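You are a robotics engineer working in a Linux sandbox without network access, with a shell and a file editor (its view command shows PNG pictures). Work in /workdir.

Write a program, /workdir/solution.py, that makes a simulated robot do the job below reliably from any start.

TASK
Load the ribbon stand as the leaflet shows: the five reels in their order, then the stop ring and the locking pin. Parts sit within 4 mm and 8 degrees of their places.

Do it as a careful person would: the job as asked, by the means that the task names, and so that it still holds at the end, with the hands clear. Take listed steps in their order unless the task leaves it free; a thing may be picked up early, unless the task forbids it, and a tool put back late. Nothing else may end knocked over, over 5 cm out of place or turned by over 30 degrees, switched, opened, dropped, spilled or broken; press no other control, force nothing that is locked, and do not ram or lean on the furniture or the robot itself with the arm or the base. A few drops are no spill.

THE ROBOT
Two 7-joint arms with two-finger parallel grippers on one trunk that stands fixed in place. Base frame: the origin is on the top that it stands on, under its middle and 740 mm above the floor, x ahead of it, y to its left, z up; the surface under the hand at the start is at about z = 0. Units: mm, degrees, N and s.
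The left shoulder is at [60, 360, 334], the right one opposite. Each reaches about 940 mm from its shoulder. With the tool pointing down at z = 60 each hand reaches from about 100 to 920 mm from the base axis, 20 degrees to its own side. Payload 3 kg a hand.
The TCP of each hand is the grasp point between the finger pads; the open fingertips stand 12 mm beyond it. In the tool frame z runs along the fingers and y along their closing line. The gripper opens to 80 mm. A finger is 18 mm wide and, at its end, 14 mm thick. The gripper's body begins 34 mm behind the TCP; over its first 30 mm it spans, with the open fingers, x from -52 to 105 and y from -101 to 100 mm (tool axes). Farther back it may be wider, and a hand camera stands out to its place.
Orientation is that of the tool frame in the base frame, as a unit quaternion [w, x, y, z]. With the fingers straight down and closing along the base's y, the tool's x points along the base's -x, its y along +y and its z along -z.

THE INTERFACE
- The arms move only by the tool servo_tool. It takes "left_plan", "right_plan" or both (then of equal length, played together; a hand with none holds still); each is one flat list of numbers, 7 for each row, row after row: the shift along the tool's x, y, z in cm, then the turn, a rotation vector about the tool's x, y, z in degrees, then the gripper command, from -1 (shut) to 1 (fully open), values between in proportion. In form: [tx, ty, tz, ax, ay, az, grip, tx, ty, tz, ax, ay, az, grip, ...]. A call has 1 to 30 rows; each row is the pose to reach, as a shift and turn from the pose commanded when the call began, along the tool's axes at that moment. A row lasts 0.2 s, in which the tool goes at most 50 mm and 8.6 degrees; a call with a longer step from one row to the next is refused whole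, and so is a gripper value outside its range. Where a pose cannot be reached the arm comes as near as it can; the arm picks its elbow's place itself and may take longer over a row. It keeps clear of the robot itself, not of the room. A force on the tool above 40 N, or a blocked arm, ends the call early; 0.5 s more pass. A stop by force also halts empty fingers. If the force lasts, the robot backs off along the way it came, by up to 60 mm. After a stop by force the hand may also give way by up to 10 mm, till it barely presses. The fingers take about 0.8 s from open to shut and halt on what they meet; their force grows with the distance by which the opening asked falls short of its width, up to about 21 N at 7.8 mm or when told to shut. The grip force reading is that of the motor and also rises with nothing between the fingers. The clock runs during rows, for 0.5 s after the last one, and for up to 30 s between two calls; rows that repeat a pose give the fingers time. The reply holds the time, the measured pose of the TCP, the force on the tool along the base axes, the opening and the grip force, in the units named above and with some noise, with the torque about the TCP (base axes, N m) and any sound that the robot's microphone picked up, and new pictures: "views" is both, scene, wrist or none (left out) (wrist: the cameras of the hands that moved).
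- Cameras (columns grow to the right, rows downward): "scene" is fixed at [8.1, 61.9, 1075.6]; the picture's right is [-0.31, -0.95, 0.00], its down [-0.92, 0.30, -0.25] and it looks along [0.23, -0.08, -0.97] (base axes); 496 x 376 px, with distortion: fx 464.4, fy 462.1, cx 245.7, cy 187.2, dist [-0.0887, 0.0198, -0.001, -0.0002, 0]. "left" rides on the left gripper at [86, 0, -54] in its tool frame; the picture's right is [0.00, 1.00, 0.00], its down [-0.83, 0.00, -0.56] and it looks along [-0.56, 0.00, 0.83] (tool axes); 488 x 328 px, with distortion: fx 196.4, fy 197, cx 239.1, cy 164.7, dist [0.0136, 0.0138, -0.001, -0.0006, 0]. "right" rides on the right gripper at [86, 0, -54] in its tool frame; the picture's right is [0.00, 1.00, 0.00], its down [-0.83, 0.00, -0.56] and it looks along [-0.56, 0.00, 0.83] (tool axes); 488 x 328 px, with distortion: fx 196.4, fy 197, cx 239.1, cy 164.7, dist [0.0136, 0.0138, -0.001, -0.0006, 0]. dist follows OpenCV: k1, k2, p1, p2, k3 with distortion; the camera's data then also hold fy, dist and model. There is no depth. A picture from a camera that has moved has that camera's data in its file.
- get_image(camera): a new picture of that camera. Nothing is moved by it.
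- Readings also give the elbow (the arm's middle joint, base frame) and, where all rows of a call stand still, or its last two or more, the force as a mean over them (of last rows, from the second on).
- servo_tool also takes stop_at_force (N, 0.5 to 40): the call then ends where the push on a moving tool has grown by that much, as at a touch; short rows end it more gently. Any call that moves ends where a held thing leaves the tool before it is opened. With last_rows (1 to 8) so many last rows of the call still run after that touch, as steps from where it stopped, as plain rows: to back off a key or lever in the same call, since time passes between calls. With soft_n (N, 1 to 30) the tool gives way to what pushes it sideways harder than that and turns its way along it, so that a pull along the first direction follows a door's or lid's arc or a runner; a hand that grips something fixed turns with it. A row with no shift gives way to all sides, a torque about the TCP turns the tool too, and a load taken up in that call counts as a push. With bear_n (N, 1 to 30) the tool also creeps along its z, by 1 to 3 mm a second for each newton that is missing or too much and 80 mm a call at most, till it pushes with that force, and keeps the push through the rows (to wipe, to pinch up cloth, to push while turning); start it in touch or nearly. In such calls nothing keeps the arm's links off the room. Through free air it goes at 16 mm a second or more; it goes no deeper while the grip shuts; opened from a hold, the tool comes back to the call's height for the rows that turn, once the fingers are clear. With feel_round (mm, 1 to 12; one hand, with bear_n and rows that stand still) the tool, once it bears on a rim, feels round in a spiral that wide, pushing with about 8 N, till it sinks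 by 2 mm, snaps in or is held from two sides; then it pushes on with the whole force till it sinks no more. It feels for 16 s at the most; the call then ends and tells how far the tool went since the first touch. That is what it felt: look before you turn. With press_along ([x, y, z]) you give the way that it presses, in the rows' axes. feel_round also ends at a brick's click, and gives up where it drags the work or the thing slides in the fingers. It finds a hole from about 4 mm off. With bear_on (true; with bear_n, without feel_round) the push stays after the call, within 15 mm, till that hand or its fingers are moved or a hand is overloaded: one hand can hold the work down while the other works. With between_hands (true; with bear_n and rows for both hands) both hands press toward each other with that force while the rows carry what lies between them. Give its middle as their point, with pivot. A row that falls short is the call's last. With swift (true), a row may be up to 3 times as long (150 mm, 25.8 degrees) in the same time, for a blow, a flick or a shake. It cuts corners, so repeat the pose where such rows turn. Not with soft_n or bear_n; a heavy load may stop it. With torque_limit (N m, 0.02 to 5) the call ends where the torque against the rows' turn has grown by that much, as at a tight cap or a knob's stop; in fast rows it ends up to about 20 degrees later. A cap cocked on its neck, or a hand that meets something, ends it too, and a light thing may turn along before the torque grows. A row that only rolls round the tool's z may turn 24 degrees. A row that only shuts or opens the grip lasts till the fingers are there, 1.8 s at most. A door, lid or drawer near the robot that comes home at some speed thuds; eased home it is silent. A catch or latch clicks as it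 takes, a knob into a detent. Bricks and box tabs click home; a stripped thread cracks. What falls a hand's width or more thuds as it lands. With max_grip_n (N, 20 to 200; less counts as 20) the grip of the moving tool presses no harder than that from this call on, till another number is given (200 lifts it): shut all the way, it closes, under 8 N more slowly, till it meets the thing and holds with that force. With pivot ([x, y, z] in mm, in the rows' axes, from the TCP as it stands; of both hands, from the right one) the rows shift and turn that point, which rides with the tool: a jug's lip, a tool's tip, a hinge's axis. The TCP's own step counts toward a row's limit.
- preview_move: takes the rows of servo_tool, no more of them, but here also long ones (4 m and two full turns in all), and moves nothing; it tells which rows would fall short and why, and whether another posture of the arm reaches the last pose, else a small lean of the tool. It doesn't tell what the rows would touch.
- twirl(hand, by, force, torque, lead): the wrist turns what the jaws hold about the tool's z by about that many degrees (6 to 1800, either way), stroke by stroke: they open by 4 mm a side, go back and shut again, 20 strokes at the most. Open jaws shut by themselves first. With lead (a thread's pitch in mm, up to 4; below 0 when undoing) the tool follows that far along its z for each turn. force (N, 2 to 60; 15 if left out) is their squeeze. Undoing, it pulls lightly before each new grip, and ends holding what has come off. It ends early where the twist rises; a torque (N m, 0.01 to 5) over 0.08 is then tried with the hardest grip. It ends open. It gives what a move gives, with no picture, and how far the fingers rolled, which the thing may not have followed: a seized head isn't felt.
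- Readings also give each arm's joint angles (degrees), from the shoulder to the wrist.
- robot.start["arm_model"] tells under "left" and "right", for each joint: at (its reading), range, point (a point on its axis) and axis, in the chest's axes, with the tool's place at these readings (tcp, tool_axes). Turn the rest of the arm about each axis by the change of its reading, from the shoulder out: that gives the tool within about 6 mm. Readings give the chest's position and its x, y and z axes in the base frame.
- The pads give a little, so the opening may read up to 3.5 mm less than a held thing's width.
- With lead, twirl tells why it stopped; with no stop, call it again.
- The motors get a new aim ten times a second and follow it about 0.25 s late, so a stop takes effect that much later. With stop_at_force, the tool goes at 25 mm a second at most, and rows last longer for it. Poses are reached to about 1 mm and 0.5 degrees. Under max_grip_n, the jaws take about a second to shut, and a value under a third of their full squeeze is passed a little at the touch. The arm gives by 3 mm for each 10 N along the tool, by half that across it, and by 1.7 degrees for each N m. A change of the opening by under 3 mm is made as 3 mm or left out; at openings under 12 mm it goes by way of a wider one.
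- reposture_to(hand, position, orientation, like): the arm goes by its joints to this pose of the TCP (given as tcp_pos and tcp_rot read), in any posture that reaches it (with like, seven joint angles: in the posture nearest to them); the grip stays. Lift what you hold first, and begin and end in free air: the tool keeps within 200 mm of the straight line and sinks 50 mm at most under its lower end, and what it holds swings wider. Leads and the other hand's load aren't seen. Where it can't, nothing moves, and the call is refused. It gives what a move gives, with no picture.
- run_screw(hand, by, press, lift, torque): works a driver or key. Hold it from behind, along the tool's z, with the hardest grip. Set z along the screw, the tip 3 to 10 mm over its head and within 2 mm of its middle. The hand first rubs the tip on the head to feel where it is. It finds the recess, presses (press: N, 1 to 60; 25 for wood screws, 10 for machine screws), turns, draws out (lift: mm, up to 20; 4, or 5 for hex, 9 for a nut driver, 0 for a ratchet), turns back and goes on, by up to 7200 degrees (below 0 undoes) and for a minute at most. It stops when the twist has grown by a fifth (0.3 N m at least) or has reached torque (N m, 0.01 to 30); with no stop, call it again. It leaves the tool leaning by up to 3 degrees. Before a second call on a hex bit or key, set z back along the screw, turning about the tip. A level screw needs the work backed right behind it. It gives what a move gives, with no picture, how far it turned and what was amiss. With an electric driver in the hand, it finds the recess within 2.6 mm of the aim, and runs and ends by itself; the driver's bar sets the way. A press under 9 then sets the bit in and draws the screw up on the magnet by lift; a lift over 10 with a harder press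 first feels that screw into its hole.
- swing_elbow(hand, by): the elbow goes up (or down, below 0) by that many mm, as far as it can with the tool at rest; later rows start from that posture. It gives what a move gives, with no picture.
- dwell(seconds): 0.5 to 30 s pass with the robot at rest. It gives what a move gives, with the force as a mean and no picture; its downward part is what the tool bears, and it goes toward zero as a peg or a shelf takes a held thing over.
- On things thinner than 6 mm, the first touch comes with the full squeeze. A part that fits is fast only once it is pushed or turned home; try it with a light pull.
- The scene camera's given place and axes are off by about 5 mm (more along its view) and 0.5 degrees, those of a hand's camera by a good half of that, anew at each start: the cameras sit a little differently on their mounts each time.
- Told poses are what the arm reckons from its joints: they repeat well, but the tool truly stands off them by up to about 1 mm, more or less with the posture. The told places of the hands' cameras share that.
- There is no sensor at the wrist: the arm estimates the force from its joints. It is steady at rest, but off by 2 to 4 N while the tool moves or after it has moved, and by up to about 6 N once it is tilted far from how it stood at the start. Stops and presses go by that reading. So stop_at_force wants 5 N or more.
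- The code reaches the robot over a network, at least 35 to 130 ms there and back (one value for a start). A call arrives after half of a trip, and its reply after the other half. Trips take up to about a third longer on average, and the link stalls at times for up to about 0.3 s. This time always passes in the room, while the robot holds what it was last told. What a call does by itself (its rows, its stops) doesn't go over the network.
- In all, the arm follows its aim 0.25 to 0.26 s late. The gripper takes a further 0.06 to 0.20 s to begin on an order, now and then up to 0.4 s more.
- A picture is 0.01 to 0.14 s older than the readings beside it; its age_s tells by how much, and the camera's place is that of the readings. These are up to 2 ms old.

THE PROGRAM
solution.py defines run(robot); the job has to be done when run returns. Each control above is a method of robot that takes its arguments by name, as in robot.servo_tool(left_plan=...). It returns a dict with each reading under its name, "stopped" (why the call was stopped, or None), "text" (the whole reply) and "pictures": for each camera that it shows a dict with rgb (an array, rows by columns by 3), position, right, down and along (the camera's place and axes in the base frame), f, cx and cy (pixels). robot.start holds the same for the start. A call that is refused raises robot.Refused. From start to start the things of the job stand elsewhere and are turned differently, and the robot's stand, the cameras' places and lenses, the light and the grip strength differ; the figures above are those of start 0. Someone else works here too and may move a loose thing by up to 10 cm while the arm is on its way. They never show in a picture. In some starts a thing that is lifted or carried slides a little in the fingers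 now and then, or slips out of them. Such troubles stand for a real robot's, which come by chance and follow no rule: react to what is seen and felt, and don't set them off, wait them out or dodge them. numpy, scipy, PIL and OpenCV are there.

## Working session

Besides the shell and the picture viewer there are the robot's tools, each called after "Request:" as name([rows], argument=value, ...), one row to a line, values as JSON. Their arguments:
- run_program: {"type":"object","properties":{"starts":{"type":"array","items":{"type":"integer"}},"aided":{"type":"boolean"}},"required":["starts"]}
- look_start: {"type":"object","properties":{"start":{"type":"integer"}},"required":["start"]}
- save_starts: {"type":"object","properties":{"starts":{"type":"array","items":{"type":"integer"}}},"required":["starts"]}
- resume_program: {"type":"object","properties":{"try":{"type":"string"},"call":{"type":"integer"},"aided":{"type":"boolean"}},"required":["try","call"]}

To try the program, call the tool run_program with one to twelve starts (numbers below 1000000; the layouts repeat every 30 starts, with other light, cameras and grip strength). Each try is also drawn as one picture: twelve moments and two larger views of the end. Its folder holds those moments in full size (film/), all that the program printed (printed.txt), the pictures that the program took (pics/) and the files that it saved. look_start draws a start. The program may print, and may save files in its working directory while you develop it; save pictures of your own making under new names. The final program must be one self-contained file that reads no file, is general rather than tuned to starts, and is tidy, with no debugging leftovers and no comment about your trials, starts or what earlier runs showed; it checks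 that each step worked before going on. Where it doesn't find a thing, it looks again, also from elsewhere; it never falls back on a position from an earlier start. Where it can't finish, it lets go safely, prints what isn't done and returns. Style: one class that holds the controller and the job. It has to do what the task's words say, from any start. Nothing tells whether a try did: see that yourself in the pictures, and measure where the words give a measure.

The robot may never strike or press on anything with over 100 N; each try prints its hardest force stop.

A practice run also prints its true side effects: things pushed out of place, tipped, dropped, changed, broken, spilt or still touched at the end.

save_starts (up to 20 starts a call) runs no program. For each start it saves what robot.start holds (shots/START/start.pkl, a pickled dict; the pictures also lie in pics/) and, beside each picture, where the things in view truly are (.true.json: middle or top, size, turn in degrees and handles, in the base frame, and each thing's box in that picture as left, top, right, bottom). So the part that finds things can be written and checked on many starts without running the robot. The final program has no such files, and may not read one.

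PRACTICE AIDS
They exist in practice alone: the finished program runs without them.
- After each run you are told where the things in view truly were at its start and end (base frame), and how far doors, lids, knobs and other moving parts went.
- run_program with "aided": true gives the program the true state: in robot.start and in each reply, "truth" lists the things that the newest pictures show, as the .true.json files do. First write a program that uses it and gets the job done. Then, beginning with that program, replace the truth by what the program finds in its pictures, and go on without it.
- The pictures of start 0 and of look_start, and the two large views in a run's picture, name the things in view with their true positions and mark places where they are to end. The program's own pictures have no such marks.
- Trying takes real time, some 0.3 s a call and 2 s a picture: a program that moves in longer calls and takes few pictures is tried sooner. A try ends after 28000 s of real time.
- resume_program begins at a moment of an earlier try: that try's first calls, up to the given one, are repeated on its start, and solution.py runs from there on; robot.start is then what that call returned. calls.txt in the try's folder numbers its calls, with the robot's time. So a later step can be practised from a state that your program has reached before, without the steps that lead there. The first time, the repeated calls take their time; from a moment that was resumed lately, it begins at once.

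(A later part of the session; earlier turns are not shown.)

Request:
run_program(starts=[230,231,232,233,234,235,236,237,238,239])

```text
start 230: the program ran to its end; ended at 590 s after 317 calls; force stops 0; side effects: none; picture: runs/062_start230/film.png
truly, at the start (base frame, mm): ribbon stand middle [264.0, -88.0, 59.0], turned 22.0 degrees; red ribbon reel middle [425.0, -349.0, 39.0], turned -173.0 degrees; gold ribbon reel middle [329.0, 118.0, 39.0], turned 171.0 degrees; green ribbon reel middle [330.0, -270.0, 39.0], turned -173.0 degrees; pink ribbon reel middle [432.0, 192.0, 39.0], turned 171.0 degrees; blue ribbon reel middle [256.0, -370.0, 39.0], turned -173.0 degrees; stop ring middle [245.0, 131.0, 30.0], turned 171.0 degrees; locking pin middle [494.0, 87.0, 10.0], turned -114.0 degrees; stand leaflet middle [615.0, -80.0, 133.0], turned -90.0 degrees; parts board middle [342.0, 166.0, 8.0], turned -99.0 degrees
truly, at the end (base frame, mm): ribbon stand middle [264.0, -88.0, 59.0], turned 23.0 degrees; red ribbon reel middle [207.0, -111.0, 95.0], turned 112.0 degrees; gold ribbon reel middle [228.0, -103.0, 95.0], turned -67.0 degrees; green ribbon reel middle [249.0, -94.0, 95.0], turned 112.0 degrees; pink ribbon reel middle [271.0, -85.0, 95.0], turned -67.0 degrees; blue ribbon reel middle [292.0, -76.0, 95.0], turned 113.0 degrees; stop ring middle [309.0, -69.0, 95.0], turned -67.0 degrees; locking pin middle [323.0, -63.0, 114.0], turned 158.0 degrees
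Setback: the pink reel slipped out of the fingers.
The stand is loaded.

start 231: the program ran to its end; ended at 604 s after 319 calls; force stops 0; side effects: none; picture: runs/062_start231/film.png
truly, at the start (base frame, mm): ribbon stand middle [342.0, -34.0, 59.0], turned 42.0 degrees; red ribbon reel middle [429.0, -319.0, 39.0], turned -173.0 degrees; gold ribbon reel middle [339.0, 162.0, 39.0], turned -177.0 degrees; green ribbon reel middle [334.0, -239.0, 39.0], turned -173.0 degrees; pink ribbon reel middle [424.0, 257.0, 39.0], turned -177.0 degrees; blue ribbon reel middle [260.0, -339.0, 39.0], turned -173.0 degrees; stop ring middle [254.0, 157.0, 30.0], turned -177.0 degrees; locking pin middle [489.0, 250.0, 10.0], turned 180.0 degrees; stand leaflet middle [609.0, -30.0, 133.0], turned -89.0 degrees; parts board middle [341.0, 212.0, 8.0], turned -87.0 degrees; parts board middle [339.0, -284.0, 8.0], turned -83.0 degrees
truly, at the end (base frame, mm): ribbon stand middle [342.0, -34.0, 59.0], turned 42.0 degrees; red ribbon reel middle [296.0, -76.0, 95.0], turned 132.0 degrees; gold ribbon reel middle [313.0, -60.0, 95.0], turned -48.0 degrees; green ribbon reel middle [330.0, -45.0, 95.0], turned 132.0 degrees; pink ribbon reel middle [347.0, -29.0, 95.0], turned -48.0 degrees; blue ribbon reel middle [364.0, -14.0, 95.0], turned -48.0 degrees; stop ring middle [379.0, -1.0, 95.0], turned -48.0 degrees; locking pin middle [390.0, 8.0, 114.0], turned -77.0 degrees
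Setback: the locking pin has moved.
The stand is loaded.

start 232: the program ran to its end; ended at 1137 s after 517 calls; force stops 0; side effects: none; picture: runs/062_start232/film.png
truly, at the start (base frame, mm): ribbon stand middle [249.0, -21.0, 59.0], turned -10.0 degrees; red ribbon reel middle [392.0, -330.0, 39.0], turned 179.0 degrees; gold ribbon reel middle [277.0, 169.0, 39.0], turned -174.0 degrees; green ribbon reel middle [308.0, -239.0, 39.0], turned 179.0 degrees; pink ribbon reel middle [357.0, 268.0, 39.0], turned -174.0 degrees; blue ribbon reel middle [222.0, -329.0, 39.0], turned 179.0 degrees; stop ring middle [192.0, 160.0, 30.0], turned -174.0 degrees; locking pin middle [284.0, 30.0, 16.0], turned -30.0 degrees; stand leaflet middle [565.0, -30.0, 133.0], turned -90.0 degrees; parts board middle [277.0, 219.0, 8.0], turned -84.0 degrees; parts board middle [308.0, -284.0, 8.0], turned -91.0 degrees
truly, at the end (base frame, mm): ribbon stand middle [249.0, -21.0, 59.0], turned -10.0 degrees; red ribbon reel middle [188.0, -11.0, 95.0], turned 80.0 degrees; gold ribbon reel middle [211.0, -15.0, 95.0], turned -100.0 degrees; green ribbon reel middle [233.0, -19.0, 95.0], turned 80.0 degrees; pink ribbon reel middle [256.0, -22.0, 95.0], turned -100.0 degrees; blue ribbon reel middle [279.0, -26.0, 95.0], turned 80.0 degrees; stop ring middle [297.0, -29.0, 95.0], turned -100.0 degrees; locking pin middle [312.0, -31.0, 114.0], turned -25.0 degrees
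Setback: the green reel has slid in the fingers.
Setback: the green reel slipped out of the fingers.
Setback: the pink reel has slid in the fingers.
Setback: the pink reel slipped out of the fingers.
Setback: the pink reel slipped out of the fingers.
Setback: there is no room for the fingers round the locking pin.
Setback: the locking pin slipped out of the fingers.
Setback: the locking pin has moved.
The stand is loaded.

start 233: the program ran to its end; ended at 455 s after 266 calls; force stops 0; side effects: none; picture: runs/062_start233/film.png
truly, at the start (base frame, mm): ribbon stand middle [320.0, -82.0, 59.0], turned 16.0 degrees; red ribbon reel middle [425.0, -390.0, 39.0], turned 177.0 degrees; gold ribbon reel middle [319.0, 120.0, 39.0], turned 177.0 degrees; green ribbon reel middle [345.0, -296.0, 39.0], turned 177.0 degrees; pink ribbon reel middle [413.0, 206.0, 39.0], turned 177.0 degrees; blue ribbon reel middle [256.0, -381.0, 39.0], turned 177.0 degrees; stop ring middle [234.0, 124.0, 30.0], turned 177.0 degrees; locking pin middle [268.0, 212.0, 28.0], turned -93.0 degrees; stand leaflet middle [608.0, -97.0, 133.0], turned -91.0 degrees; parts board middle [326.0, 170.0, 8.0], turned -93.0 degrees; parts board middle [343.0, -341.0, 8.0], turned -93.0 degrees
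truly, at the end (base frame, mm): ribbon stand middle [320.0, -82.0, 59.0], turned 16.0 degrees; red ribbon reel middle [261.0, -99.0, 95.0], turned 106.0 degrees; gold ribbon reel middle [283.0, -93.0, 95.0], turned -74.0 degrees; green ribbon reel middle [305.0, -86.0, 95.0], turned 106.0 degrees; pink ribbon reel middle [327.0, -80.0, 95.0], turned -74.0 degrees; blue ribbon reel middle [349.0, -73.0, 95.0], turned 106.0 degrees; stop ring middle [367.0, -68.0, 95.0], turned -74.0 degrees; locking pin middle [381.0, -64.0, 114.0], turned -78.0 degrees
The stand is loaded.

start 234: the program ran to its end; ended at 474 s after 272 calls; force stops 0; side effects: none; picture: runs/062_start234/film.png
truly, at the start (base frame, mm): ribbon stand middle [291.0, -87.0, 59.0], turned -165.0 degrees; red ribbon reel middle [438.0, -378.0, 39.0], turned -176.0 degrees; gold ribbon reel middle [334.0, 109.0, 39.0], turned -168.0 degrees; green ribbon reel middle [348.0, -294.0, 39.0], turned -176.0 degrees; pink ribbon reel middle [403.0, 216.0, 39.0], turned -168.0 degrees; blue ribbon reel middle [269.0, -389.0, 39.0], turned -176.0 degrees; stop ring middle [251.0, 91.0, 30.0], turned -168.0 degrees; locking pin middle [316.0, 397.0, 10.0], turned 8.0 degrees; stand leaflet middle [615.0, -72.0, 133.0], turned -90.0 degrees
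truly, at the end (base frame, mm): ribbon stand middle [289.0, -86.0, 59.0], turned -166.0 degrees; red ribbon reel middle [349.0, -71.0, 95.0], turned -76.0 degrees; gold ribbon reel middle [327.0, -77.0, 95.0], turned -76.0 degrees; green ribbon reel middle [305.0, -82.0, 95.0], turned -76.0 degrees; pink ribbon reel middle [283.0, -88.0, 95.0], turned -76.0 degrees; blue ribbon reel middle [260.0, -94.0, 95.0], turned -76.0 degrees; stop ring middle [242.0, -98.0, 95.0], turned -76.0 degrees; locking pin middle [227.0, -102.0, 114.0], turned 22.0 degrees
The stand is loaded.

start 235: the program ran to its end; ended at 456 s after 271 calls; force stops 0; side effects: none; picture: runs/062_start235/film.png
truly, at the start (base frame, mm): ribbon stand middle [298.0, -79.0, 59.0], turned -110.0 degrees; red ribbon reel middle [442.0, -363.0, 39.0], turned -180.0 degrees; gold ribbon reel middle [329.0, 126.0, 39.0], turned 171.0 degrees; green ribbon reel middle [356.0, -273.0, 39.0], turned -180.0 degrees; pink ribbon reel middle [432.0, 202.0, 39.0], turned 171.0 degrees; blue ribbon reel middle [272.0, -364.0, 39.0], turned -180.0 degrees; stop ring middle [245.0, 139.0, 30.0], turned 171.0 degrees; locking pin middle [567.0, 309.0, 10.0], turned 133.0 degrees; stand leaflet middle [615.0, -80.0, 133.0], turned -90.0 degrees; parts board middle [342.0, 175.0, 8.0], turned -99.0 degrees
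truly, at the end (base frame, mm): ribbon stand middle [298.0, -79.0, 59.0], turned -110.0 degrees; red ribbon reel middle [320.0, -21.0, 95.0], turned 160.0 degrees; gold ribbon reel middle [312.0, -42.0, 95.0], turned -20.0 degrees; green ribbon reel middle [304.0, -64.0, 95.0], turned -20.0 degrees; pink ribbon reel middle [296.0, -85.0, 95.0], turned -20.0 degrees; blue ribbon reel middle [288.0, -107.0, 95.0], turned -20.0 degrees; stop ring middle [281.0, -125.0, 95.0], turned -20.0 degrees; locking pin middle [276.0, -139.0, 114.0], turned -86.0 degrees
Setback: the locking pin has moved.
The stand is loaded.

start 236: the program ran to its end; ended at 477 s after 276 calls; force stops 0; side effects: none; picture: runs/062_start236/film.png
truly, at the start (base frame, mm): ribbon stand middle [285.0, -69.0, 59.0], turned 7.0 degrees; red ribbon reel middle [438.0, -363.0, 39.0], turned 178.0 degrees; gold ribbon reel middle [318.0, 115.0, 39.0], turned 180.0 degrees; green ribbon reel middle [356.0, -270.0, 39.0], turned 178.0 degrees; pink ribbon reel middle [408.0, 204.0, 39.0], turned 180.0 degrees; blue ribbon reel middle [268.0, -357.0, 39.0], turned 178.0 degrees; stop ring middle [233.0, 115.0, 30.0], turned 180.0 degrees; locking pin middle [291.0, 410.0, 10.0], turned 175.0 degrees; stand leaflet middle [615.0, -80.0, 133.0], turned -90.0 degrees; parts board middle [323.0, 165.0, 8.0], turned -90.0 degrees; parts board middle [354.0, -315.0, 8.0], turned -92.0 degrees
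truly, at the end (base frame, mm): ribbon stand middle [285.0, -69.0, 59.0], turned 7.0 degrees; red ribbon reel middle [224.0, -77.0, 95.0], turned -83.0 degrees; gold ribbon reel middle [246.0, -74.0, 95.0], turned -83.0 degrees; green ribbon reel middle [269.0, -71.0, 95.0], turned -83.0 degrees; pink ribbon reel middle [292.0, -69.0, 95.0], turned -83.0 degrees; blue ribbon reel middle [315.0, -66.0, 95.0], turned 97.0 degrees; stop ring middle [334.0, -63.0, 95.0], turned -83.0 degrees; locking pin middle [349.0, -61.0, 114.0], turned 97.0 degrees
The stand is loaded.

start 237: the program ran to its end; ended at 558 s after 296 calls; force stops 0; side effects: none; picture: runs/062_start237/film.png
truly, at the start (base frame, mm): ribbon stand middle [196.0, -127.0, 59.0], turned 139.0 degrees; red ribbon reel middle [385.0, -407.0, 39.0], turned 179.0 degrees; gold ribbon reel middle [255.0, 64.0, 39.0], turned 175.0 degrees; green ribbon reel middle [302.0, -315.0, 39.0], turned 179.0 degrees; pink ribbon reel middle [352.0, 146.0, 39.0], turned 175.0 degrees; blue ribbon reel middle [215.0, -403.0, 39.0], turned 179.0 degrees; stop ring middle [170.0, 71.0, 30.0], turned 175.0 degrees; locking pin middle [508.0, 271.0, 10.0], turned 130.0 degrees; stand leaflet middle [562.0, -171.0, 133.0], turned -91.0 degrees; parts board middle [301.0, -360.0, 8.0], turned -91.0 degrees
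truly, at the end (base frame, mm): ribbon stand middle [196.0, -127.0, 59.0], turned 139.0 degrees; red ribbon reel middle [243.0, -168.0, 95.0], turned -131.0 degrees; gold ribbon reel middle [226.0, -152.0, 95.0], turned -131.0 degrees; green ribbon reel middle [209.0, -137.0, 95.0], turned -131.0 degrees; pink ribbon reel middle [191.0, -122.0, 95.0], turned -131.0 degrees; blue ribbon reel middle [174.0, -107.0, 95.0], turned -131.0 degrees; stop ring middle [159.0, -95.0, 95.0], turned -131.0 degrees; locking pin middle [148.0, -85.0, 114.0], turned 126.0 degrees
The stand is loaded.

start 238: the program ran to its end; ended at 515 s after 287 calls; force stops 0; side effects: none; picture: runs/062_start238/film.png
truly, at the start (base frame, mm): ribbon stand middle [328.0, -154.0, 59.0], turned -178.0 degrees; red ribbon reel middle [383.0, -411.0, 39.0], turned 177.0 degrees; gold ribbon reel middle [250.0, 44.0, 39.0], turned 170.0 degrees; green ribbon reel middle [303.0, -317.0, 39.0], turned 177.0 degrees; pink ribbon reel middle [354.0, 118.0, 39.0], turned 170.0 degrees; blue ribbon reel middle [213.0, -402.0, 39.0], turned 177.0 degrees; stop ring middle [166.0, 59.0, 30.0], turned 170.0 degrees; locking pin middle [211.0, 142.0, 28.0], turned -100.0 degrees; stand leaflet middle [565.0, -141.0, 133.0], turned -89.0 degrees; parts board middle [301.0, -362.0, 8.0], turned -93.0 degrees
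truly, at the end (base frame, mm): ribbon stand middle [328.0, -153.0, 59.0], turned -178.0 degrees; red ribbon reel middle [390.0, -151.0, 95.0], turned -88.0 degrees; gold ribbon reel middle [367.0, -152.0, 95.0], turned -88.0 degrees; green ribbon reel middle [344.0, -153.0, 95.0], turned -88.0 degrees; pink ribbon reel middle [321.0, -154.0, 95.0], turned -88.0 degrees; blue ribbon reel middle [298.0, -154.0, 95.0], turned 92.0 degrees; stop ring middle [279.0, -155.0, 95.0], turned -88.0 degrees; locking pin middle [264.0, -156.0, 114.0], turned 6.0 degrees
The stand is loaded.

start 239: the program ran to its end; ended at 469 s after 275 calls; force stops 0; side effects: none; picture: runs/062_start239/film.png
truly, at the start (base frame, mm): ribbon stand middle [244.0, -60.0, 59.0], turned 160.0 degrees; red ribbon reel middle [428.0, -357.0, 39.0], turned 174.0 degrees; gold ribbon reel middle [322.0, 99.0, 39.0], turned -179.0 degrees; green ribbon reel middle [352.0, -259.0, 39.0], turned 174.0 degrees; pink ribbon reel middle [411.0, 190.0, 39.0], turned -179.0 degrees; blue ribbon reel middle [259.0, -341.0, 39.0], turned 174.0 degrees; stop ring middle [237.0, 97.0, 30.0], turned -179.0 degrees; locking pin middle [266.0, 188.0, 28.0], turned -89.0 degrees; stand leaflet middle [615.0, -80.0, 133.0], turned -90.0 degrees; parts board middle [348.0, -304.0, 8.0], turned -96.0 degrees; parts board middle [326.0, 149.0, 8.0], turned -89.0 degrees
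truly, at the end (base frame, mm): ribbon stand middle [243.0, -61.0, 59.0], turned 161.0 degrees; red ribbon reel middle [302.0, -81.0, 95.0], turned 71.0 degrees; gold ribbon reel middle [280.0, -73.0, 95.0], turned -109.0 degrees; green ribbon reel middle [258.0, -66.0, 95.0], turned -109.0 degrees; pink ribbon reel middle [237.0, -58.0, 95.0], turned -109.0 degrees; blue ribbon reel middle [215.0, -51.0, 96.0], turned -109.0 degrees; stop ring middle [197.0, -44.0, 95.0], turned -109.0 degrees; locking pin middle [183.0, -40.0, 114.0], turned -137.0 degrees
Setback: the red reel did not go onto the rod.
The stand is loaded.
```

```bash
cd /workdir; timeout 300 python3 /tmp/lean2.py '/workdir/runs/062*'
```

```text
062_start230 0.85 0.72 along -0.4 side 1.2 total 1.2
062_start231 0.72 0.97 along -0.7 side -1.8 total 1.9
062_start232 0.77 0.91 along 1.4 side 0.7 total 1.5
062_start233 0.76 0.94 along -0.8 side -0.8 total 1.2
062_start234 0.80 0.91 along 1.7 side 0.1 total 1.7
062_start235 0.81 0.91 along 0.0 side 0.0 total 0.0
062_start236 0.74 0.97 along 0.5 side 0.5 total 0.7
062_start237 0.76 0.89 along 0.8 side 0.6 total 1.0
062_start238 0.78 0.91 along 0.6 side 1.1 total 1.2
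062_start239 0.75 0.88 along -0.6 side -0.3 total 0.6
```

Request:
run_program(starts=[240,241,242,243,244,245,246,247,248,249])

```text
start 240: the program ran to its end; ended at 643 s after 347 calls; force stops 0; side effects: none; picture: runs/063_start240/film.png
truly, at the start (base frame, mm): ribbon stand middle [373.0, -66.0, 59.0], turned 35.0 degrees; red ribbon reel middle [445.0, -362.0, 39.0], turned -180.0 degrees; gold ribbon reel middle [335.0, 110.0, 39.0], turned 180.0 degrees; green ribbon reel middle [359.0, -273.0, 39.0], turned -180.0 degrees; pink ribbon reel middle [425.0, 200.0, 39.0], turned 180.0 degrees; blue ribbon reel middle [275.0, -364.0, 39.0], turned -180.0 degrees; stop ring middle [250.0, 110.0, 30.0], turned 180.0 degrees; locking pin middle [447.0, 275.0, 10.0], turned -90.0 degrees; stand leaflet middle [615.0, -80.0, 133.0], turned -90.0 degrees; parts board middle [340.0, 160.0, 8.0], turned -90.0 degrees; parts board middle [359.0, -318.0, 8.0], turned -90.0 degrees
truly, at the end (base frame, mm): ribbon stand middle [373.0, -66.0, 59.0], turned 35.0 degrees; red ribbon reel middle [322.0, -101.0, 95.0], turned 125.0 degrees; gold ribbon reel middle [341.0, -88.0, 95.0], turned -55.0 degrees; green ribbon reel middle [360.0, -75.0, 95.0], turned 126.0 degrees; pink ribbon reel middle [379.0, -62.0, 95.0], turned 125.0 degrees; blue ribbon reel middle [398.0, -48.0, 95.0], turned 125.0 degrees; stop ring middle [413.0, -37.0, 95.0], turned -55.0 degrees; locking pin middle [426.0, -29.0, 114.0], turned -54.0 degrees
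Setback: the red reel slipped out of the fingers.
Setback: the pink reel has slid in the fingers.
Setback: the stop ring has slid in the fingers.
The stand is loaded.

start 241: the program ran to its end; ended at 441 s after 253 calls; force stops 0; side effects: none; picture: runs/063_start241/film.png
truly, at the start (base frame, mm): ribbon stand middle [280.0, -90.0, 59.0], turned -41.0 degrees; red ribbon reel middle [438.0, -375.0, 39.0], turned -176.0 degrees; gold ribbon reel middle [315.0, 107.0, 39.0], turned -170.0 degrees; green ribbon reel middle [347.0, -292.0, 39.0], turned -176.0 degrees; pink ribbon reel middle [388.0, 211.0, 39.0], turned -170.0 degrees; blue ribbon reel middle [268.0, -387.0, 39.0], turned -176.0 degrees; stop ring middle [231.0, 93.0, 30.0], turned -170.0 degrees; locking pin middle [474.0, 230.0, 10.0], turned 4.0 degrees; stand leaflet middle [615.0, -80.0, 133.0], turned -90.0 degrees; parts board middle [350.0, -336.0, 8.0], turned -86.0 degrees; parts board middle [311.0, 157.0, 8.0], turned -80.0 degrees
truly, at the end (base frame, mm): ribbon stand middle [281.0, -90.0, 59.0], turned -41.0 degrees; red ribbon reel middle [234.0, -49.0, 95.0], turned -130.0 degrees; gold ribbon reel middle [251.0, -64.0, 95.0], turned 49.0 degrees; green ribbon reel middle [269.0, -79.0, 95.0], turned 49.0 degrees; pink ribbon reel middle [286.0, -94.0, 95.0], turned 49.0 degrees; blue ribbon reel middle [304.0, -109.0, 95.0], turned 49.0 degrees; stop ring middle [318.0, -122.0, 95.0], turned 49.0 degrees; locking pin middle [329.0, -131.0, 114.0], turned -7.0 degrees
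The stand is loaded.

start 242: the program ran to its end; ended at 457 s after 266 calls; force stops 0; side effects: none; picture: runs/063_start242/film.png
truly, at the start (base frame, mm): ribbon stand middle [332.0, -67.0, 59.0], turned 28.0 degrees; red ribbon reel middle [435.0, -343.0, 39.0], turned -177.0 degrees; gold ribbon reel middle [302.0, 112.0, 39.0], turned 174.0 degrees; green ribbon reel middle [345.0, -258.0, 39.0], turned -177.0 degrees; pink ribbon reel middle [402.0, 191.0, 39.0], turned 174.0 degrees; blue ribbon reel middle [265.0, -352.0, 39.0], turned -177.0 degrees; stop ring middle [218.0, 121.0, 30.0], turned 174.0 degrees; locking pin middle [258.0, 207.0, 28.0], turned -96.0 degrees; stand leaflet middle [609.0, -78.0, 133.0], turned -89.0 degrees; parts board middle [313.0, 161.0, 8.0], turned -96.0 degrees
truly, at the end (base frame, mm): ribbon stand middle [333.0, -67.0, 59.0], turned 27.0 degrees; red ribbon reel middle [278.0, -96.0, 95.0], turned -63.0 degrees; gold ribbon reel middle [299.0, -85.0, 95.0], turned -63.0 degrees; green ribbon reel middle [319.0, -75.0, 95.0], turned 118.0 degrees; pink ribbon reel middle [339.0, -64.0, 95.0], turned -63.0 degrees; blue ribbon reel middle [360.0, -54.0, 95.0], turned 117.0 degrees; stop ring middle [377.0, -45.0, 95.0], turned -63.0 degrees; locking pin middle [390.0, -38.0, 114.0], turned -84.0 degrees
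The stand is loaded.

start 243: the program ran to its end; ended at 620 s after 312 calls; force stops 0; side effects: none; picture: runs/063_start243/film.png
truly, at the start (base frame, mm): ribbon stand middle [323.0, -116.0, 59.0], turned -155.0 degrees; red ribbon reel middle [388.0, -410.0, 39.0], turned 180.0 degrees; gold ribbon reel middle [275.0, 55.0, 39.0], turned 177.0 degrees; green ribbon reel middle [303.0, -320.0, 39.0], turned 180.0 degrees; pink ribbon reel middle [369.0, 140.0, 39.0], turned 177.0 degrees; blue ribbon reel middle [218.0, -410.0, 39.0], turned 180.0 degrees; stop ring middle [190.0, 60.0, 30.0], turned 177.0 degrees; locking pin middle [285.0, 278.0, 10.0], turned -61.0 degrees; stand leaflet middle [559.0, -96.0, 133.0], turned -91.0 degrees; parts board middle [282.0, 105.0, 8.0], turned -93.0 degrees
truly, at the end (base frame, mm): ribbon stand middle [323.0, -116.0, 59.0], turned -155.0 degrees; red ribbon reel middle [379.0, -90.0, 95.0], turned -65.0 degrees; gold ribbon reel middle [359.0, -100.0, 95.0], turned -65.0 degrees; green ribbon reel middle [338.0, -109.0, 95.0], turned -65.0 degrees; pink ribbon reel middle [317.0, -119.0, 95.0], turned -65.0 degrees; blue ribbon reel middle [296.0, -129.0, 95.0], turned 115.0 degrees; stop ring middle [279.0, -137.0, 95.0], turned -65.0 degrees; locking pin middle [266.0, -144.0, 114.0], turned -116.0 degrees
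The stand is loaded.

start 244: the program ran to its end; ended at 478 s after 267 calls; force stops 0; side effects: none; picture: runs/063_start244/film.png
truly, at the start (base frame, mm): ribbon stand middle [280.0, -95.0, 59.0], turned 156.0 degrees; red ribbon reel middle [427.0, -373.0, 39.0], turned 177.0 degrees; gold ribbon reel middle [323.0, 97.0, 39.0], turned -175.0 degrees; green ribbon reel middle [346.0, -279.0, 39.0], turned 177.0 degrees; pink ribbon reel middle [405.0, 194.0, 39.0], turned -175.0 degrees; blue ribbon reel middle [257.0, -365.0, 39.0], turned 177.0 degrees; stop ring middle [239.0, 90.0, 30.0], turned -175.0 degrees; locking pin middle [466.0, 238.0, 10.0], turned 171.0 degrees; stand leaflet middle [615.0, -80.0, 133.0], turned -90.0 degrees; parts board middle [344.0, -324.0, 8.0], turned -93.0 degrees; parts board middle [324.0, 147.0, 8.0], turned -85.0 degrees
truly, at the end (base frame, mm): ribbon stand middle [280.0, -95.0, 59.0], turned 156.0 degrees; red ribbon reel middle [337.0, -120.0, 95.0], turned 66.0 degrees; gold ribbon reel middle [316.0, -110.0, 95.0], turned -114.0 degrees; green ribbon reel middle [295.0, -101.0, 95.0], turned -114.0 degrees; pink ribbon reel middle [274.0, -92.0, 95.0], turned -114.0 degrees; blue ribbon reel middle [253.0, -83.0, 95.0], turned -114.0 degrees; stop ring middle [235.0, -75.0, 95.0], turned -114.0 degrees; locking pin middle [222.0, -69.0, 114.0], turned -145.0 degrees
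The stand is loaded.

start 245: the program ran to its end; ended at 461 s after 266 calls; force stops 0; side effects: none; picture: runs/063_start245/film.png
truly, at the start (base frame, mm): ribbon stand middle [323.0, -86.0, 59.0], turned 158.0 degrees; red ribbon reel middle [428.0, -372.0, 39.0], turned -173.0 degrees; gold ribbon reel middle [324.0, 113.0, 39.0], turned -165.0 degrees; green ribbon reel middle [332.0, -294.0, 39.0], turned -173.0 degrees; pink ribbon reel middle [388.0, 223.0, 39.0], turned -165.0 degrees; blue ribbon reel middle [259.0, -394.0, 39.0], turned -173.0 degrees; stop ring middle [242.0, 91.0, 30.0], turned -165.0 degrees; locking pin middle [425.0, -33.0, 10.0], turned -160.0 degrees; stand leaflet middle [615.0, -80.0, 133.0], turned -90.0 degrees; parts board middle [316.0, 162.0, 8.0], turned -75.0 degrees; parts board middle [338.0, -338.0, 8.0], turned -83.0 degrees
truly, at the end (base frame, mm): ribbon stand middle [323.0, -86.0, 59.0], turned 158.0 degrees; red ribbon reel middle [381.0, -109.0, 95.0], turned 69.0 degrees; gold ribbon reel middle [360.0, -101.0, 95.0], turned -112.0 degrees; green ribbon reel middle [338.0, -92.0, 95.0], turned 68.0 degrees; pink ribbon reel middle [317.0, -84.0, 95.0], turned -112.0 degrees; blue ribbon reel middle [295.0, -75.0, 95.0], turned -112.0 degrees; stop ring middle [278.0, -68.0, 95.0], turned -112.0 degrees; locking pin middle [264.0, -63.0, 114.0], turned -150.0 degrees
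The stand is loaded.

start 246: the program ran to its end; ended at 525 s after 293 calls; force stops 0; side effects: none; picture: runs/063_start246/film.png
truly, at the start (base frame, mm): ribbon stand middle [313.0, -93.0, 59.0], turned 167.0 degrees; red ribbon reel middle [434.0, -380.0, 39.0], turned -176.0 degrees; gold ribbon reel middle [297.0, 120.0, 39.0], turned -180.0 degrees; green ribbon reel middle [343.0, -296.0, 39.0], turned -176.0 degrees; pink ribbon reel middle [387.0, 210.0, 39.0], turned -180.0 degrees; blue ribbon reel middle [265.0, -392.0, 39.0], turned -176.0 degrees; stop ring middle [212.0, 119.0, 30.0], turned -180.0 degrees; locking pin middle [370.0, 38.0, 10.0], turned -94.0 degrees; stand leaflet middle [615.0, -94.0, 133.0], turned -90.0 degrees; parts board middle [302.0, 170.0, 8.0], turned -90.0 degrees
truly, at the end (base frame, mm): ribbon stand middle [313.0, -93.0, 59.0], turned 167.0 degrees; red ribbon reel middle [373.0, -107.0, 95.0], turned -103.0 degrees; gold ribbon reel middle [351.0, -102.0, 95.0], turned -103.0 degrees; green ribbon reel middle [329.0, -97.0, 95.0], turned -103.0 degrees; pink ribbon reel middle [306.0, -92.0, 95.0], turned -103.0 degrees; blue ribbon reel middle [284.0, -87.0, 95.0], turned -103.0 degrees; stop ring middle [265.0, -83.0, 95.0], turned -103.0 degrees; locking pin middle [250.0, -79.0, 114.0], turned -132.0 degrees
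The stand is loaded.

start 247: the program ran to its end; ended at 776 s after 381 calls; force stops 0; side effects: none; picture: runs/063_start247/film.png
truly, at the start (base frame, mm): ribbon stand middle [367.0, -135.0, 59.0], turned -98.0 degrees; red ribbon reel middle [389.0, -439.0, 39.0], turned 178.0 degrees; gold ribbon reel middle [285.0, 60.0, 39.0], turned 180.0 degrees; green ribbon reel middle [308.0, -346.0, 39.0], turned 178.0 degrees; pink ribbon reel middle [375.0, 150.0, 39.0], turned 180.0 degrees; blue ribbon reel middle [219.0, -432.0, 39.0], turned 178.0 degrees; stop ring middle [200.0, 60.0, 30.0], turned -180.0 degrees; locking pin middle [277.0, 227.0, 10.0], turned -96.0 degrees; stand leaflet middle [565.0, -130.0, 133.0], turned -90.0 degrees; parts board middle [290.0, 110.0, 8.0], turned -90.0 degrees; parts board middle [306.0, -391.0, 8.0], turned -92.0 degrees
truly, at the end (base frame, mm): ribbon stand middle [367.0, -135.0, 59.0], turned -98.0 degrees; red ribbon reel middle [375.0, -74.0, 95.0], turned -8.0 degrees; gold ribbon reel middle [372.0, -97.0, 95.0], turned -8.0 degrees; green ribbon reel middle [369.0, -120.0, 95.0], turned -8.0 degrees; pink ribbon reel middle [366.0, -142.0, 95.0], turned -8.0 degrees; blue ribbon reel middle [363.0, -165.0, 95.0], turned -8.0 degrees; stop ring middle [360.0, -184.0, 95.0], turned -8.0 degrees; locking pin middle [358.0, -198.0, 114.0], turned 96.0 degrees
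Setback: the pink reel slipped out of the fingers.
Setback: there is no room for the fingers round the blue reel.
Setback: the blue reel has slid in the fingers.
The stand is loaded.

start 248: the program ran to its end; ended at 615 s after 327 calls; force stops 0; side effects: none; picture: runs/063_start248/film.png
truly, at the start (base frame, mm): ribbon stand middle [301.0, -107.0, 59.0], turned 158.0 degrees; red ribbon reel middle [434.0, -370.0, 39.0], turned -174.0 degrees; gold ribbon reel middle [330.0, 125.0, 39.0], turned -173.0 degrees; green ribbon reel middle [339.0, -290.0, 39.0], turned -174.0 degrees; pink ribbon reel middle [408.0, 225.0, 39.0], turned -173.0 degrees; blue ribbon reel middle [265.0, -389.0, 39.0], turned -174.0 degrees; stop ring middle [246.0, 114.0, 30.0], turned -173.0 degrees; locking pin middle [317.0, -27.0, 10.0], turned 89.0 degrees; stand leaflet middle [609.0, -74.0, 133.0], turned -91.0 degrees; parts board middle [329.0, 175.0, 8.0], turned -83.0 degrees; parts board middle [344.0, -335.0, 8.0], turned -84.0 degrees
truly, at the end (base frame, mm): ribbon stand middle [301.0, -105.0, 59.0], turned 157.0 degrees; red ribbon reel middle [358.0, -130.0, 95.0], turned -113.0 degrees; gold ribbon reel middle [337.0, -121.0, 95.0], turned -113.0 degrees; green ribbon reel middle [316.0, -112.0, 95.0], turned 67.0 degrees; pink ribbon reel middle [295.0, -103.0, 95.0], turned -113.0 degrees; blue ribbon reel middle [274.0, -94.0, 95.0], turned -113.0 degrees; stop ring middle [256.0, -86.0, 95.0], turned -113.0 degrees; locking pin middle [242.0, -80.0, 114.0], turned 46.0 degrees
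Setback: the red reel slipped out of the fingers.
The stand is loaded.

start 249: the program ran to its end; ended at 640 s after 349 calls; force stops 0; side effects: none; picture: runs/063_start249/film.png
truly, at the start (base frame, mm): ribbon stand middle [274.0, -94.0, 59.0], turned -3.0 degrees; red ribbon reel middle [430.0, -426.0, 39.0], turned 174.0 degrees; gold ribbon reel middle [315.0, 42.0, 39.0], turned -177.0 degrees; green ribbon reel middle [354.0, -328.0, 39.0], turned 174.0 degrees; pink ribbon reel middle [401.0, 136.0, 39.0], turned -177.0 degrees; blue ribbon reel middle [261.0, -410.0, 39.0], turned 174.0 degrees; stop ring middle [230.0, 38.0, 30.0], turned -177.0 degrees; locking pin middle [349.0, 260.0, 10.0], turned -146.0 degrees; stand leaflet middle [615.0, -130.0, 133.0], turned -90.0 degrees; parts board middle [350.0, -373.0, 8.0], turned -95.0 degrees; parts board middle [318.0, 92.0, 8.0], turned -87.0 degrees
truly, at the end (base frame, mm): ribbon stand middle [275.0, -93.0, 59.0], turned -2.0 degrees; red ribbon reel middle [213.0, -91.0, 95.0], turned 88.0 degrees; gold ribbon reel middle [236.0, -91.0, 95.0], turned 88.0 degrees; green ribbon reel middle [259.0, -92.0, 95.0], turned 88.0 degrees; pink ribbon reel middle [282.0, -93.0, 95.0], turned 87.0 degrees; blue ribbon reel middle [305.0, -94.0, 95.0], turned -92.0 degrees; stop ring middle [324.0, -95.0, 95.0], turned 88.0 degrees; locking pin middle [339.0, -95.0, 114.0], turned 179.0 degrees
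Setback: the red reel slipped out of the fingers.
Setback: the red reel has moved.
Setback: the red reel has slid in the fingers.
The stand is loaded.
```

Request:
run_program(starts=[250,251,252,253,254,255,256,257,258,259])

```text
start 250: the program ran to its end; ended at 490 s after 305 calls; force stops 0; side effects: none; picture: runs/064_start250/film.png
truly, at the start (base frame, mm): ribbon stand middle [231.0, -93.0, 59.0], turned 146.0 degrees; red ribbon reel middle [439.0, -374.0, 39.0], turned -177.0 degrees; gold ribbon reel middle [312.0, 105.0, 39.0], turned -177.0 degrees; green ribbon reel middle [349.0, -289.0, 39.0], turned -177.0 degrees; pink ribbon reel middle [398.0, 199.0, 39.0], turned -177.0 degrees; blue ribbon reel middle [270.0, -383.0, 39.0], turned -177.0 degrees; stop ring middle [227.0, 101.0, 30.0], turned -177.0 degrees; locking pin middle [310.0, 370.0, 10.0], turned 86.0 degrees; stand leaflet middle [615.0, -80.0, 133.0], turned -90.0 degrees; parts board middle [315.0, 155.0, 8.0], turned -87.0 degrees; parts board middle [352.0, -334.0, 8.0], turned -87.0 degrees
truly, at the end (base frame, mm): ribbon stand middle [231.0, -93.0, 59.0], turned 146.0 degrees; red ribbon reel middle [283.0, -127.0, 95.0], turned -124.0 degrees; gold ribbon reel middle [263.0, -115.0, 95.0], turned -124.0 degrees; green ribbon reel middle [244.0, -102.0, 95.0], turned -124.0 degrees; pink ribbon reel middle [225.0, -89.0, 95.0], turned -124.0 degrees; blue ribbon reel middle [206.0, -76.0, 95.0], turned -124.0 degrees; stop ring middle [190.0, -66.0, 95.0], turned -124.0 degrees; locking pin middle [178.0, -57.0, 114.0], turned -6.0 degrees
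Setback: the gold reel did not go onto the rod.
The stand is loaded.

start 251: the program ran to its end; ended at 422 s after 262 calls; force stops 0; side effects: none; picture: runs/064_start251/film.png
truly, at the start (base frame, mm): ribbon stand middle [284.0, -74.0, 59.0], turned 15.0 degrees; red ribbon reel middle [430.0, -357.0, 39.0], turned 180.0 degrees; gold ribbon reel middle [317.0, 117.0, 39.0], turned 175.0 degrees; green ribbon reel middle [345.0, -267.0, 39.0], turned 180.0 degrees; pink ribbon reel middle [414.0, 200.0, 39.0], turned 175.0 degrees; blue ribbon reel middle [260.0, -357.0, 39.0], turned 180.0 degrees; stop ring middle [232.0, 124.0, 30.0], turned 175.0 degrees; locking pin middle [269.0, 211.0, 28.0], turned -95.0 degrees; stand leaflet middle [603.0, -83.0, 133.0], turned -90.0 degrees; parts board middle [345.0, -312.0, 8.0], turned -90.0 degrees; parts board middle [326.0, 167.0, 8.0], turned -95.0 degrees
truly, at the end (base frame, mm): ribbon stand middle [285.0, -72.0, 59.0], turned 16.0 degrees; red ribbon reel middle [225.0, -89.0, 95.0], turned -74.0 degrees; gold ribbon reel middle [247.0, -83.0, 95.0], turned -74.0 degrees; green ribbon reel middle [269.0, -76.0, 95.0], turned 106.0 degrees; pink ribbon reel middle [291.0, -70.0, 95.0], turned -74.0 degrees; blue ribbon reel middle [313.0, -64.0, 95.0], turned 106.0 degrees; stop ring middle [332.0, -59.0, 95.0], turned -74.0 degrees; locking pin middle [347.0, -54.0, 114.0], turned -78.0 degrees
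The stand is loaded.

start 252: the program ran to its end; ended at 524 s after 318 calls; force stops 0; side effects: none; picture: runs/064_start252/film.png
truly, at the start (base frame, mm): ribbon stand middle [360.0, -45.0, 59.0], turned 156.0 degrees; red ribbon reel middle [431.0, -327.0, 39.0], turned -175.0 degrees; gold ribbon reel middle [337.0, 178.0, 39.0], turned -168.0 degrees; green ribbon reel middle [339.0, -245.0, 39.0], turned -175.0 degrees; pink ribbon reel middle [406.0, 285.0, 39.0], turned -168.0 degrees; blue ribbon reel middle [262.0, -342.0, 39.0], turned -175.0 degrees; stop ring middle [254.0, 160.0, 30.0], turned -168.0 degrees; locking pin middle [264.0, 254.0, 28.0], turned -78.0 degrees; stand leaflet middle [608.0, -22.0, 133.0], turned -91.0 degrees; parts board middle [331.0, 228.0, 8.0], turned -78.0 degrees; parts board middle [343.0, -289.0, 8.0], turned -85.0 degrees
truly, at the end (base frame, mm): ribbon stand middle [360.0, -45.0, 59.0], turned 156.0 degrees; red ribbon reel middle [417.0, -69.0, 95.0], turned -114.0 degrees; gold ribbon reel middle [396.0, -60.0, 95.0], turned 67.0 degrees; green ribbon reel middle [375.0, -51.0, 95.0], turned -114.0 degrees; pink ribbon reel middle [354.0, -42.0, 95.0], turned 67.0 degrees; blue ribbon reel middle [333.0, -33.0, 95.0], turned -114.0 degrees; stop ring middle [315.0, -25.0, 95.0], turned 67.0 degrees; locking pin middle [302.0, -20.0, 114.0], turned 94.0 degrees
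Setback: the red reel did not go onto the rod.
The stand is loaded.

start 253: the program ran to its end; ended at 541 s after 301 calls; force stops 0; side effects: none; picture: runs/064_start253/film.png
truly, at the start (base frame, mm): ribbon stand middle [316.0, -68.0, 59.0], turned -18.0 degrees; red ribbon reel middle [389.0, -375.0, 39.0], turned 179.0 degrees; gold ribbon reel middle [315.0, 176.0, 39.0], turned -90.0 degrees; green ribbon reel middle [306.0, -283.0, 39.0], turned 179.0 degrees; pink ribbon reel middle [225.0, 266.0, 39.0], turned -90.0 degrees; blue ribbon reel middle [219.0, -371.0, 39.0], turned 179.0 degrees; stop ring middle [314.0, 91.0, 30.0], turned -90.0 degrees; locking pin middle [423.0, 202.0, 10.0], turned 80.0 degrees; stand leaflet middle [565.0, -80.0, 133.0], turned -90.0 degrees; parts board middle [265.0, 181.0, 8.0], turned 0.0 degrees
truly, at the end (base frame, mm): ribbon stand middle [316.0, -68.0, 59.0], turned -18.0 degrees; red ribbon reel middle [257.0, -49.0, 95.0], turned -108.0 degrees; gold ribbon reel middle [279.0, -56.0, 95.0], turned -108.0 degrees; green ribbon reel middle [300.0, -63.0, 95.0], turned -108.0 degrees; pink ribbon reel middle [322.0, -70.0, 95.0], turned 72.0 degrees; blue ribbon reel middle [344.0, -77.0, 95.0], turned -108.0 degrees; stop ring middle [362.0, -83.0, 95.0], turned 72.0 degrees; locking pin middle [377.0, -88.0, 114.0], turned 43.0 degrees
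Setback: the locking pin has moved.
The stand is loaded.

start 254: the program ran to its end; ended at 521 s after 300 calls; force stops 0; side effects: none; picture: runs/064_start254/film.png
truly, at the start (base frame, mm): ribbon stand middle [369.0, -45.0, 59.0], turned -175.0 degrees; red ribbon reel middle [438.0, -379.0, 39.0], turned -177.0 degrees; gold ribbon reel middle [335.0, 110.0, 39.0], turned 180.0 degrees; green ribbon reel middle [348.0, -294.0, 39.0], turned -177.0 degrees; pink ribbon reel middle [425.0, 200.0, 39.0], turned 180.0 degrees; blue ribbon reel middle [268.0, -389.0, 39.0], turned -177.0 degrees; stop ring middle [250.0, 110.0, 30.0], turned 180.0 degrees; locking pin middle [261.0, 406.0, 10.0], turned 1.0 degrees; stand leaflet middle [616.0, -103.0, 133.0], turned -91.0 degrees; parts board middle [340.0, 160.0, 8.0], turned -90.0 degrees
truly, at the end (base frame, mm): ribbon stand middle [369.0, -44.0, 59.0], turned -175.0 degrees; red ribbon reel middle [431.0, -39.0, 95.0], turned -85.0 degrees; gold ribbon reel middle [408.0, -41.0, 95.0], turned -85.0 degrees; green ribbon reel middle [385.0, -43.0, 95.0], turned -85.0 degrees; pink ribbon reel middle [362.0, -45.0, 95.0], turned -85.0 degrees; blue ribbon reel middle [339.0, -47.0, 95.0], turned -85.0 degrees; stop ring middle [320.0, -49.0, 95.0], turned -85.0 degrees; locking pin middle [305.0, -51.0, 114.0], turned -69.0 degrees
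The stand is loaded.

start 255: the program ran to its end; ended at 496 s after 292 calls; force stops 0; side effects: none; picture: runs/064_start255/film.png
truly, at the start (base frame, mm): ribbon stand middle [277.0, -45.0, 59.0], turned 145.0 degrees; red ribbon reel middle [428.0, -347.0, 39.0], turned 172.0 degrees; gold ribbon reel middle [309.0, 148.0, 39.0], turned 173.0 degrees; green ribbon reel middle [356.0, -246.0, 39.0], turned 172.0 degrees; pink ribbon reel middle [409.0, 225.0, 39.0], turned 173.0 degrees; blue ribbon reel middle [259.0, -324.0, 39.0], turned 172.0 degrees; stop ring middle [224.0, 158.0, 30.0], turned 173.0 degrees; locking pin middle [266.0, 244.0, 28.0], turned -97.0 degrees; stand leaflet middle [615.0, -30.0, 133.0], turned -90.0 degrees; parts board middle [320.0, 197.0, 8.0], turned -97.0 degrees; parts board middle [350.0, -291.0, 8.0], turned -98.0 degrees
truly, at the end (base frame, mm): ribbon stand middle [277.0, -45.0, 59.0], turned 145.0 degrees; red ribbon reel middle [328.0, -81.0, 95.0], turned -125.0 degrees; gold ribbon reel middle [309.0, -68.0, 95.0], turned 55.0 degrees; green ribbon reel middle [290.0, -54.0, 95.0], turned -125.0 degrees; pink ribbon reel middle [272.0, -41.0, 95.0], turned 55.0 degrees; blue ribbon reel middle [253.0, -28.0, 95.0], turned -125.0 degrees; stop ring middle [237.0, -17.0, 95.0], turned 55.0 degrees; locking pin middle [225.0, -8.0, 114.0], turned -58.0 degrees
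Setback: the blue reel did not go onto the rod.
The stand is loaded.

start 256: the program ran to its end; ended at 628 s after 374 calls; force stops 0; side effects: none; picture: runs/064_start256/film.png
truly, at the start (base frame, mm): ribbon stand middle [280.0, -78.0, 59.0], turned -145.0 degrees; red ribbon reel middle [431.0, -393.0, 39.0], turned 175.0 degrees; gold ribbon reel middle [317.0, 117.0, 39.0], turned 176.0 degrees; green ribbon reel middle [354.0, -296.0, 39.0], turned 175.0 degrees; pink ribbon reel middle [413.0, 201.0, 39.0], turned 176.0 degrees; blue ribbon reel middle [261.0, -378.0, 39.0], turned 175.0 degrees; stop ring middle [233.0, 123.0, 30.0], turned 176.0 degrees; locking pin middle [506.0, 331.0, 10.0], turned -51.0 degrees; stand leaflet middle [613.0, -83.0, 133.0], turned -91.0 degrees; parts board middle [326.0, 167.0, 8.0], turned -94.0 degrees
truly, at the end (base frame, mm): ribbon stand middle [280.0, -78.0, 59.0], turned -145.0 degrees; red ribbon reel middle [331.0, -43.0, 95.0], turned 125.0 degrees; gold ribbon reel middle [312.0, -56.0, 95.0], turned -55.0 degrees; green ribbon reel middle [293.0, -69.0, 95.0], turned -55.0 degrees; pink ribbon reel middle [274.0, -82.0, 95.0], turned -55.0 degrees; blue ribbon reel middle [255.0, -96.0, 95.0], turned -55.0 degrees; stop ring middle [240.0, -107.0, 95.0], turned -55.0 degrees; locking pin middle [227.0, -115.0, 114.0], turned -3.0 degrees
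Setback: the red reel slipped out of the fingers.
The stand is loaded.

start 257: the program ran to its end; ended at 1182 s after 439 calls; force stops 0; side effects: none; picture: runs/064_start257/film.png
truly, at the start (base frame, mm): ribbon stand middle [351.0, 8.0, 59.0], turned 25.0 degrees; red ribbon reel middle [441.0, -260.0, 39.0], turned -176.0 degrees; gold ribbon reel middle [314.0, 205.0, 39.0], turned 179.0 degrees; green ribbon reel middle [351.0, -175.0, 39.0], turned -176.0 degrees; pink ribbon reel middle [405.0, 294.0, 39.0], turned 179.0 degrees; blue ribbon reel middle [272.0, -271.0, 39.0], turned -176.0 degrees; stop ring middle [229.0, 207.0, 30.0], turned 179.0 degrees; locking pin middle [480.0, 147.0, 8.0], turned -65.0 degrees; stand leaflet middle [615.0, 20.0, 133.0], turned -90.0 degrees
truly, at the end (base frame, mm): ribbon stand middle [351.0, 8.0, 59.0], turned 25.0 degrees; red ribbon reel middle [294.0, -18.0, 95.0], turned 116.0 degrees; gold ribbon reel middle [315.0, -9.0, 95.0], turned -66.0 degrees; green ribbon reel middle [336.0, 1.0, 95.0], turned -65.0 degrees; pink ribbon reel middle [357.0, 10.0, 95.0], turned -66.0 degrees; blue ribbon reel middle [378.0, 20.0, 95.0], turned -66.0 degrees; stop ring middle [395.0, 28.0, 95.0], turned 115.0 degrees; locking pin middle [473.0, 129.0, 10.0], turned -65.0 degrees
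Setback: the gold reel slipped out of the fingers.
Setback: the green reel slipped out of the fingers.
Setback: the green reel slipped out of the fingers.
Setback: the blue reel has slid in the fingers.
Setback: the locking pin has moved.
Setback: the hand fell short of its goal.
Setback: the hand met something on its way.
Setback: the locking pin has moved.
Setback: the locking pin has moved.
Setback: the locking pin has moved.
Setback: the locking pin has moved.
Setback: the locking pin has moved.
Setback: the hand met something on its way.
Setback: the locking pin has moved.
Setback: the locking pin has moved.
Setback: the hand met something on its way.
Setback: the locking pin has moved.
Not in place: locking pin.

start 258: the program ran to its end; ended at 524 s after 298 calls; force stops 0; side effects: none; picture: runs/064_start258/film.png
truly, at the start (base frame, mm): ribbon stand middle [365.0, -119.0, 59.0], turned -96.0 degrees; red ribbon reel middle [430.0, -404.0, 39.0], turned -171.0 degrees; gold ribbon reel middle [337.0, 58.0, 39.0], turned -180.0 degrees; green ribbon reel middle [331.0, -329.0, 39.0], turned -171.0 degrees; pink ribbon reel middle [426.0, 149.0, 39.0], turned -180.0 degrees; blue ribbon reel middle [262.0, -432.0, 39.0], turned -171.0 degrees; stop ring middle [252.0, 57.0, 30.0], turned -180.0 degrees; locking pin middle [271.0, 330.0, 10.0], turned 93.0 degrees; stand leaflet middle [611.0, -133.0, 133.0], turned -91.0 degrees; parts board middle [342.0, 108.0, 8.0], turned -90.0 degrees
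truly, at the end (base frame, mm): ribbon stand middle [366.0, -120.0, 59.0], turned -96.0 degrees; red ribbon reel middle [372.0, -58.0, 95.0], turned 174.0 degrees; gold ribbon reel middle [370.0, -81.0, 95.0], turned -6.0 degrees; green ribbon reel middle [368.0, -104.0, 95.0], turned -11.0 degrees; pink ribbon reel middle [365.0, -127.0, 95.0], turned -6.0 degrees; blue ribbon reel middle [363.0, -150.0, 95.0], turned 174.0 degrees; stop ring middle [361.0, -169.0, 95.0], turned -6.0 degrees; locking pin middle [359.0, -183.0, 114.0], turned 31.0 degrees
Setback: the red reel slipped out of the fingers.
Setback: the locking pin has moved.
The stand is loaded.

start 259: the program ran to its end; ended at 932 s after 346 calls; force stops 0; side effects: none; picture: runs/064_start259/film.png
truly, at the start (base frame, mm): ribbon stand middle [257.0, -136.0, 59.0], turned 152.0 degrees; red ribbon reel middle [435.0, -420.0, 39.0], turned 176.0 degrees; gold ribbon reel middle [331.0, 53.0, 39.0], turned -171.0 degrees; green ribbon reel middle [357.0, -324.0, 39.0], turned 176.0 degrees; pink ribbon reel middle [406.0, 156.0, 39.0], turned -171.0 degrees; blue ribbon reel middle [266.0, -407.0, 39.0], turned 176.0 degrees; stop ring middle [247.0, 40.0, 30.0], turned -171.0 degrees; locking pin middle [481.0, 103.0, 10.0], turned 170.0 degrees; stand leaflet middle [615.0, -130.0, 133.0], turned -90.0 degrees; parts board middle [354.0, -369.0, 8.0], turned -94.0 degrees; parts board middle [329.0, 103.0, 8.0], turned -81.0 degrees
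truly, at the end (base frame, mm): 
Setback: the stop ring slipped out of the fingers.
Setback: the stop ring has moved.
Setback: the stop ring has moved.
Setback: no grip can bring the stop ring to the stand.
Setback: the stop ring has moved.
Setback: no grip can bring the stop ring to the stand.
Setback: the stop ring has moved.
Setback: no grip can bring the stop ring to the stand.
Setback: no grip can bring the stop ring to the stand.
Setback: the stop ring has moved.
Setback: no grip can bring the stop ring to the stand.
Setback: the stop ring has moved.
Setback: no grip can bring the stop ring to the stand.
Not in place: stop ring, locking pin.
```

```bash
cd /workdir; timeout 400 python3 /tmp/lean2.py '/workdir/runs/06[34]*'
```

```text
063_start240 0.75 0.97 along 0.8 side -0.1 total 0.8
063_start241 0.80 0.97 along -0.1 side 0.5 total 0.5
063_start242 0.79 0.91 along -0.6 side -0.6 total 0.8
063_start243 0.80 0.57 along -2.4 side 0.5 total 2.5
063_start244 0.81 0.75 along -0.8 side -1.1 total 1.4
063_start245 0.79 0.94 along 0.3 side -0.4 total 0.5
063_start246 0.79 0.55 along -1.3 side -0.7 total 1.5
063_start247 0.76 0.85 along -1.3 side -0.8 total 1.5
063_start248 0.79 0.55 along -2.1 side -0.7 total 2.3
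063_start249 0.82 0.56 along -1.7 side 0.5 total 1.8
064_start250 0.73 0.83 along -0.2 side -0.0 total 0.2
064_start251 0.73 0.88 along 1.4 side 0.2 total 1.5
064_start252 0.78 0.80 along -0.1 side 0.5 total 0.5
064_start253 0.79 0.94 along -0.2 side -0.6 total 0.6
064_start254 0.78 0.89 along 0.2 side 1.0 total 1.0
064_start255 0.77 0.98 along 0.3 side 0.5 total 0.6
064_start256 0.83 0.93 along -0.3 side -0.3 total 0.4
064_start258 0.82 0.59 along -1.8 side 0.0 total 1.8
```

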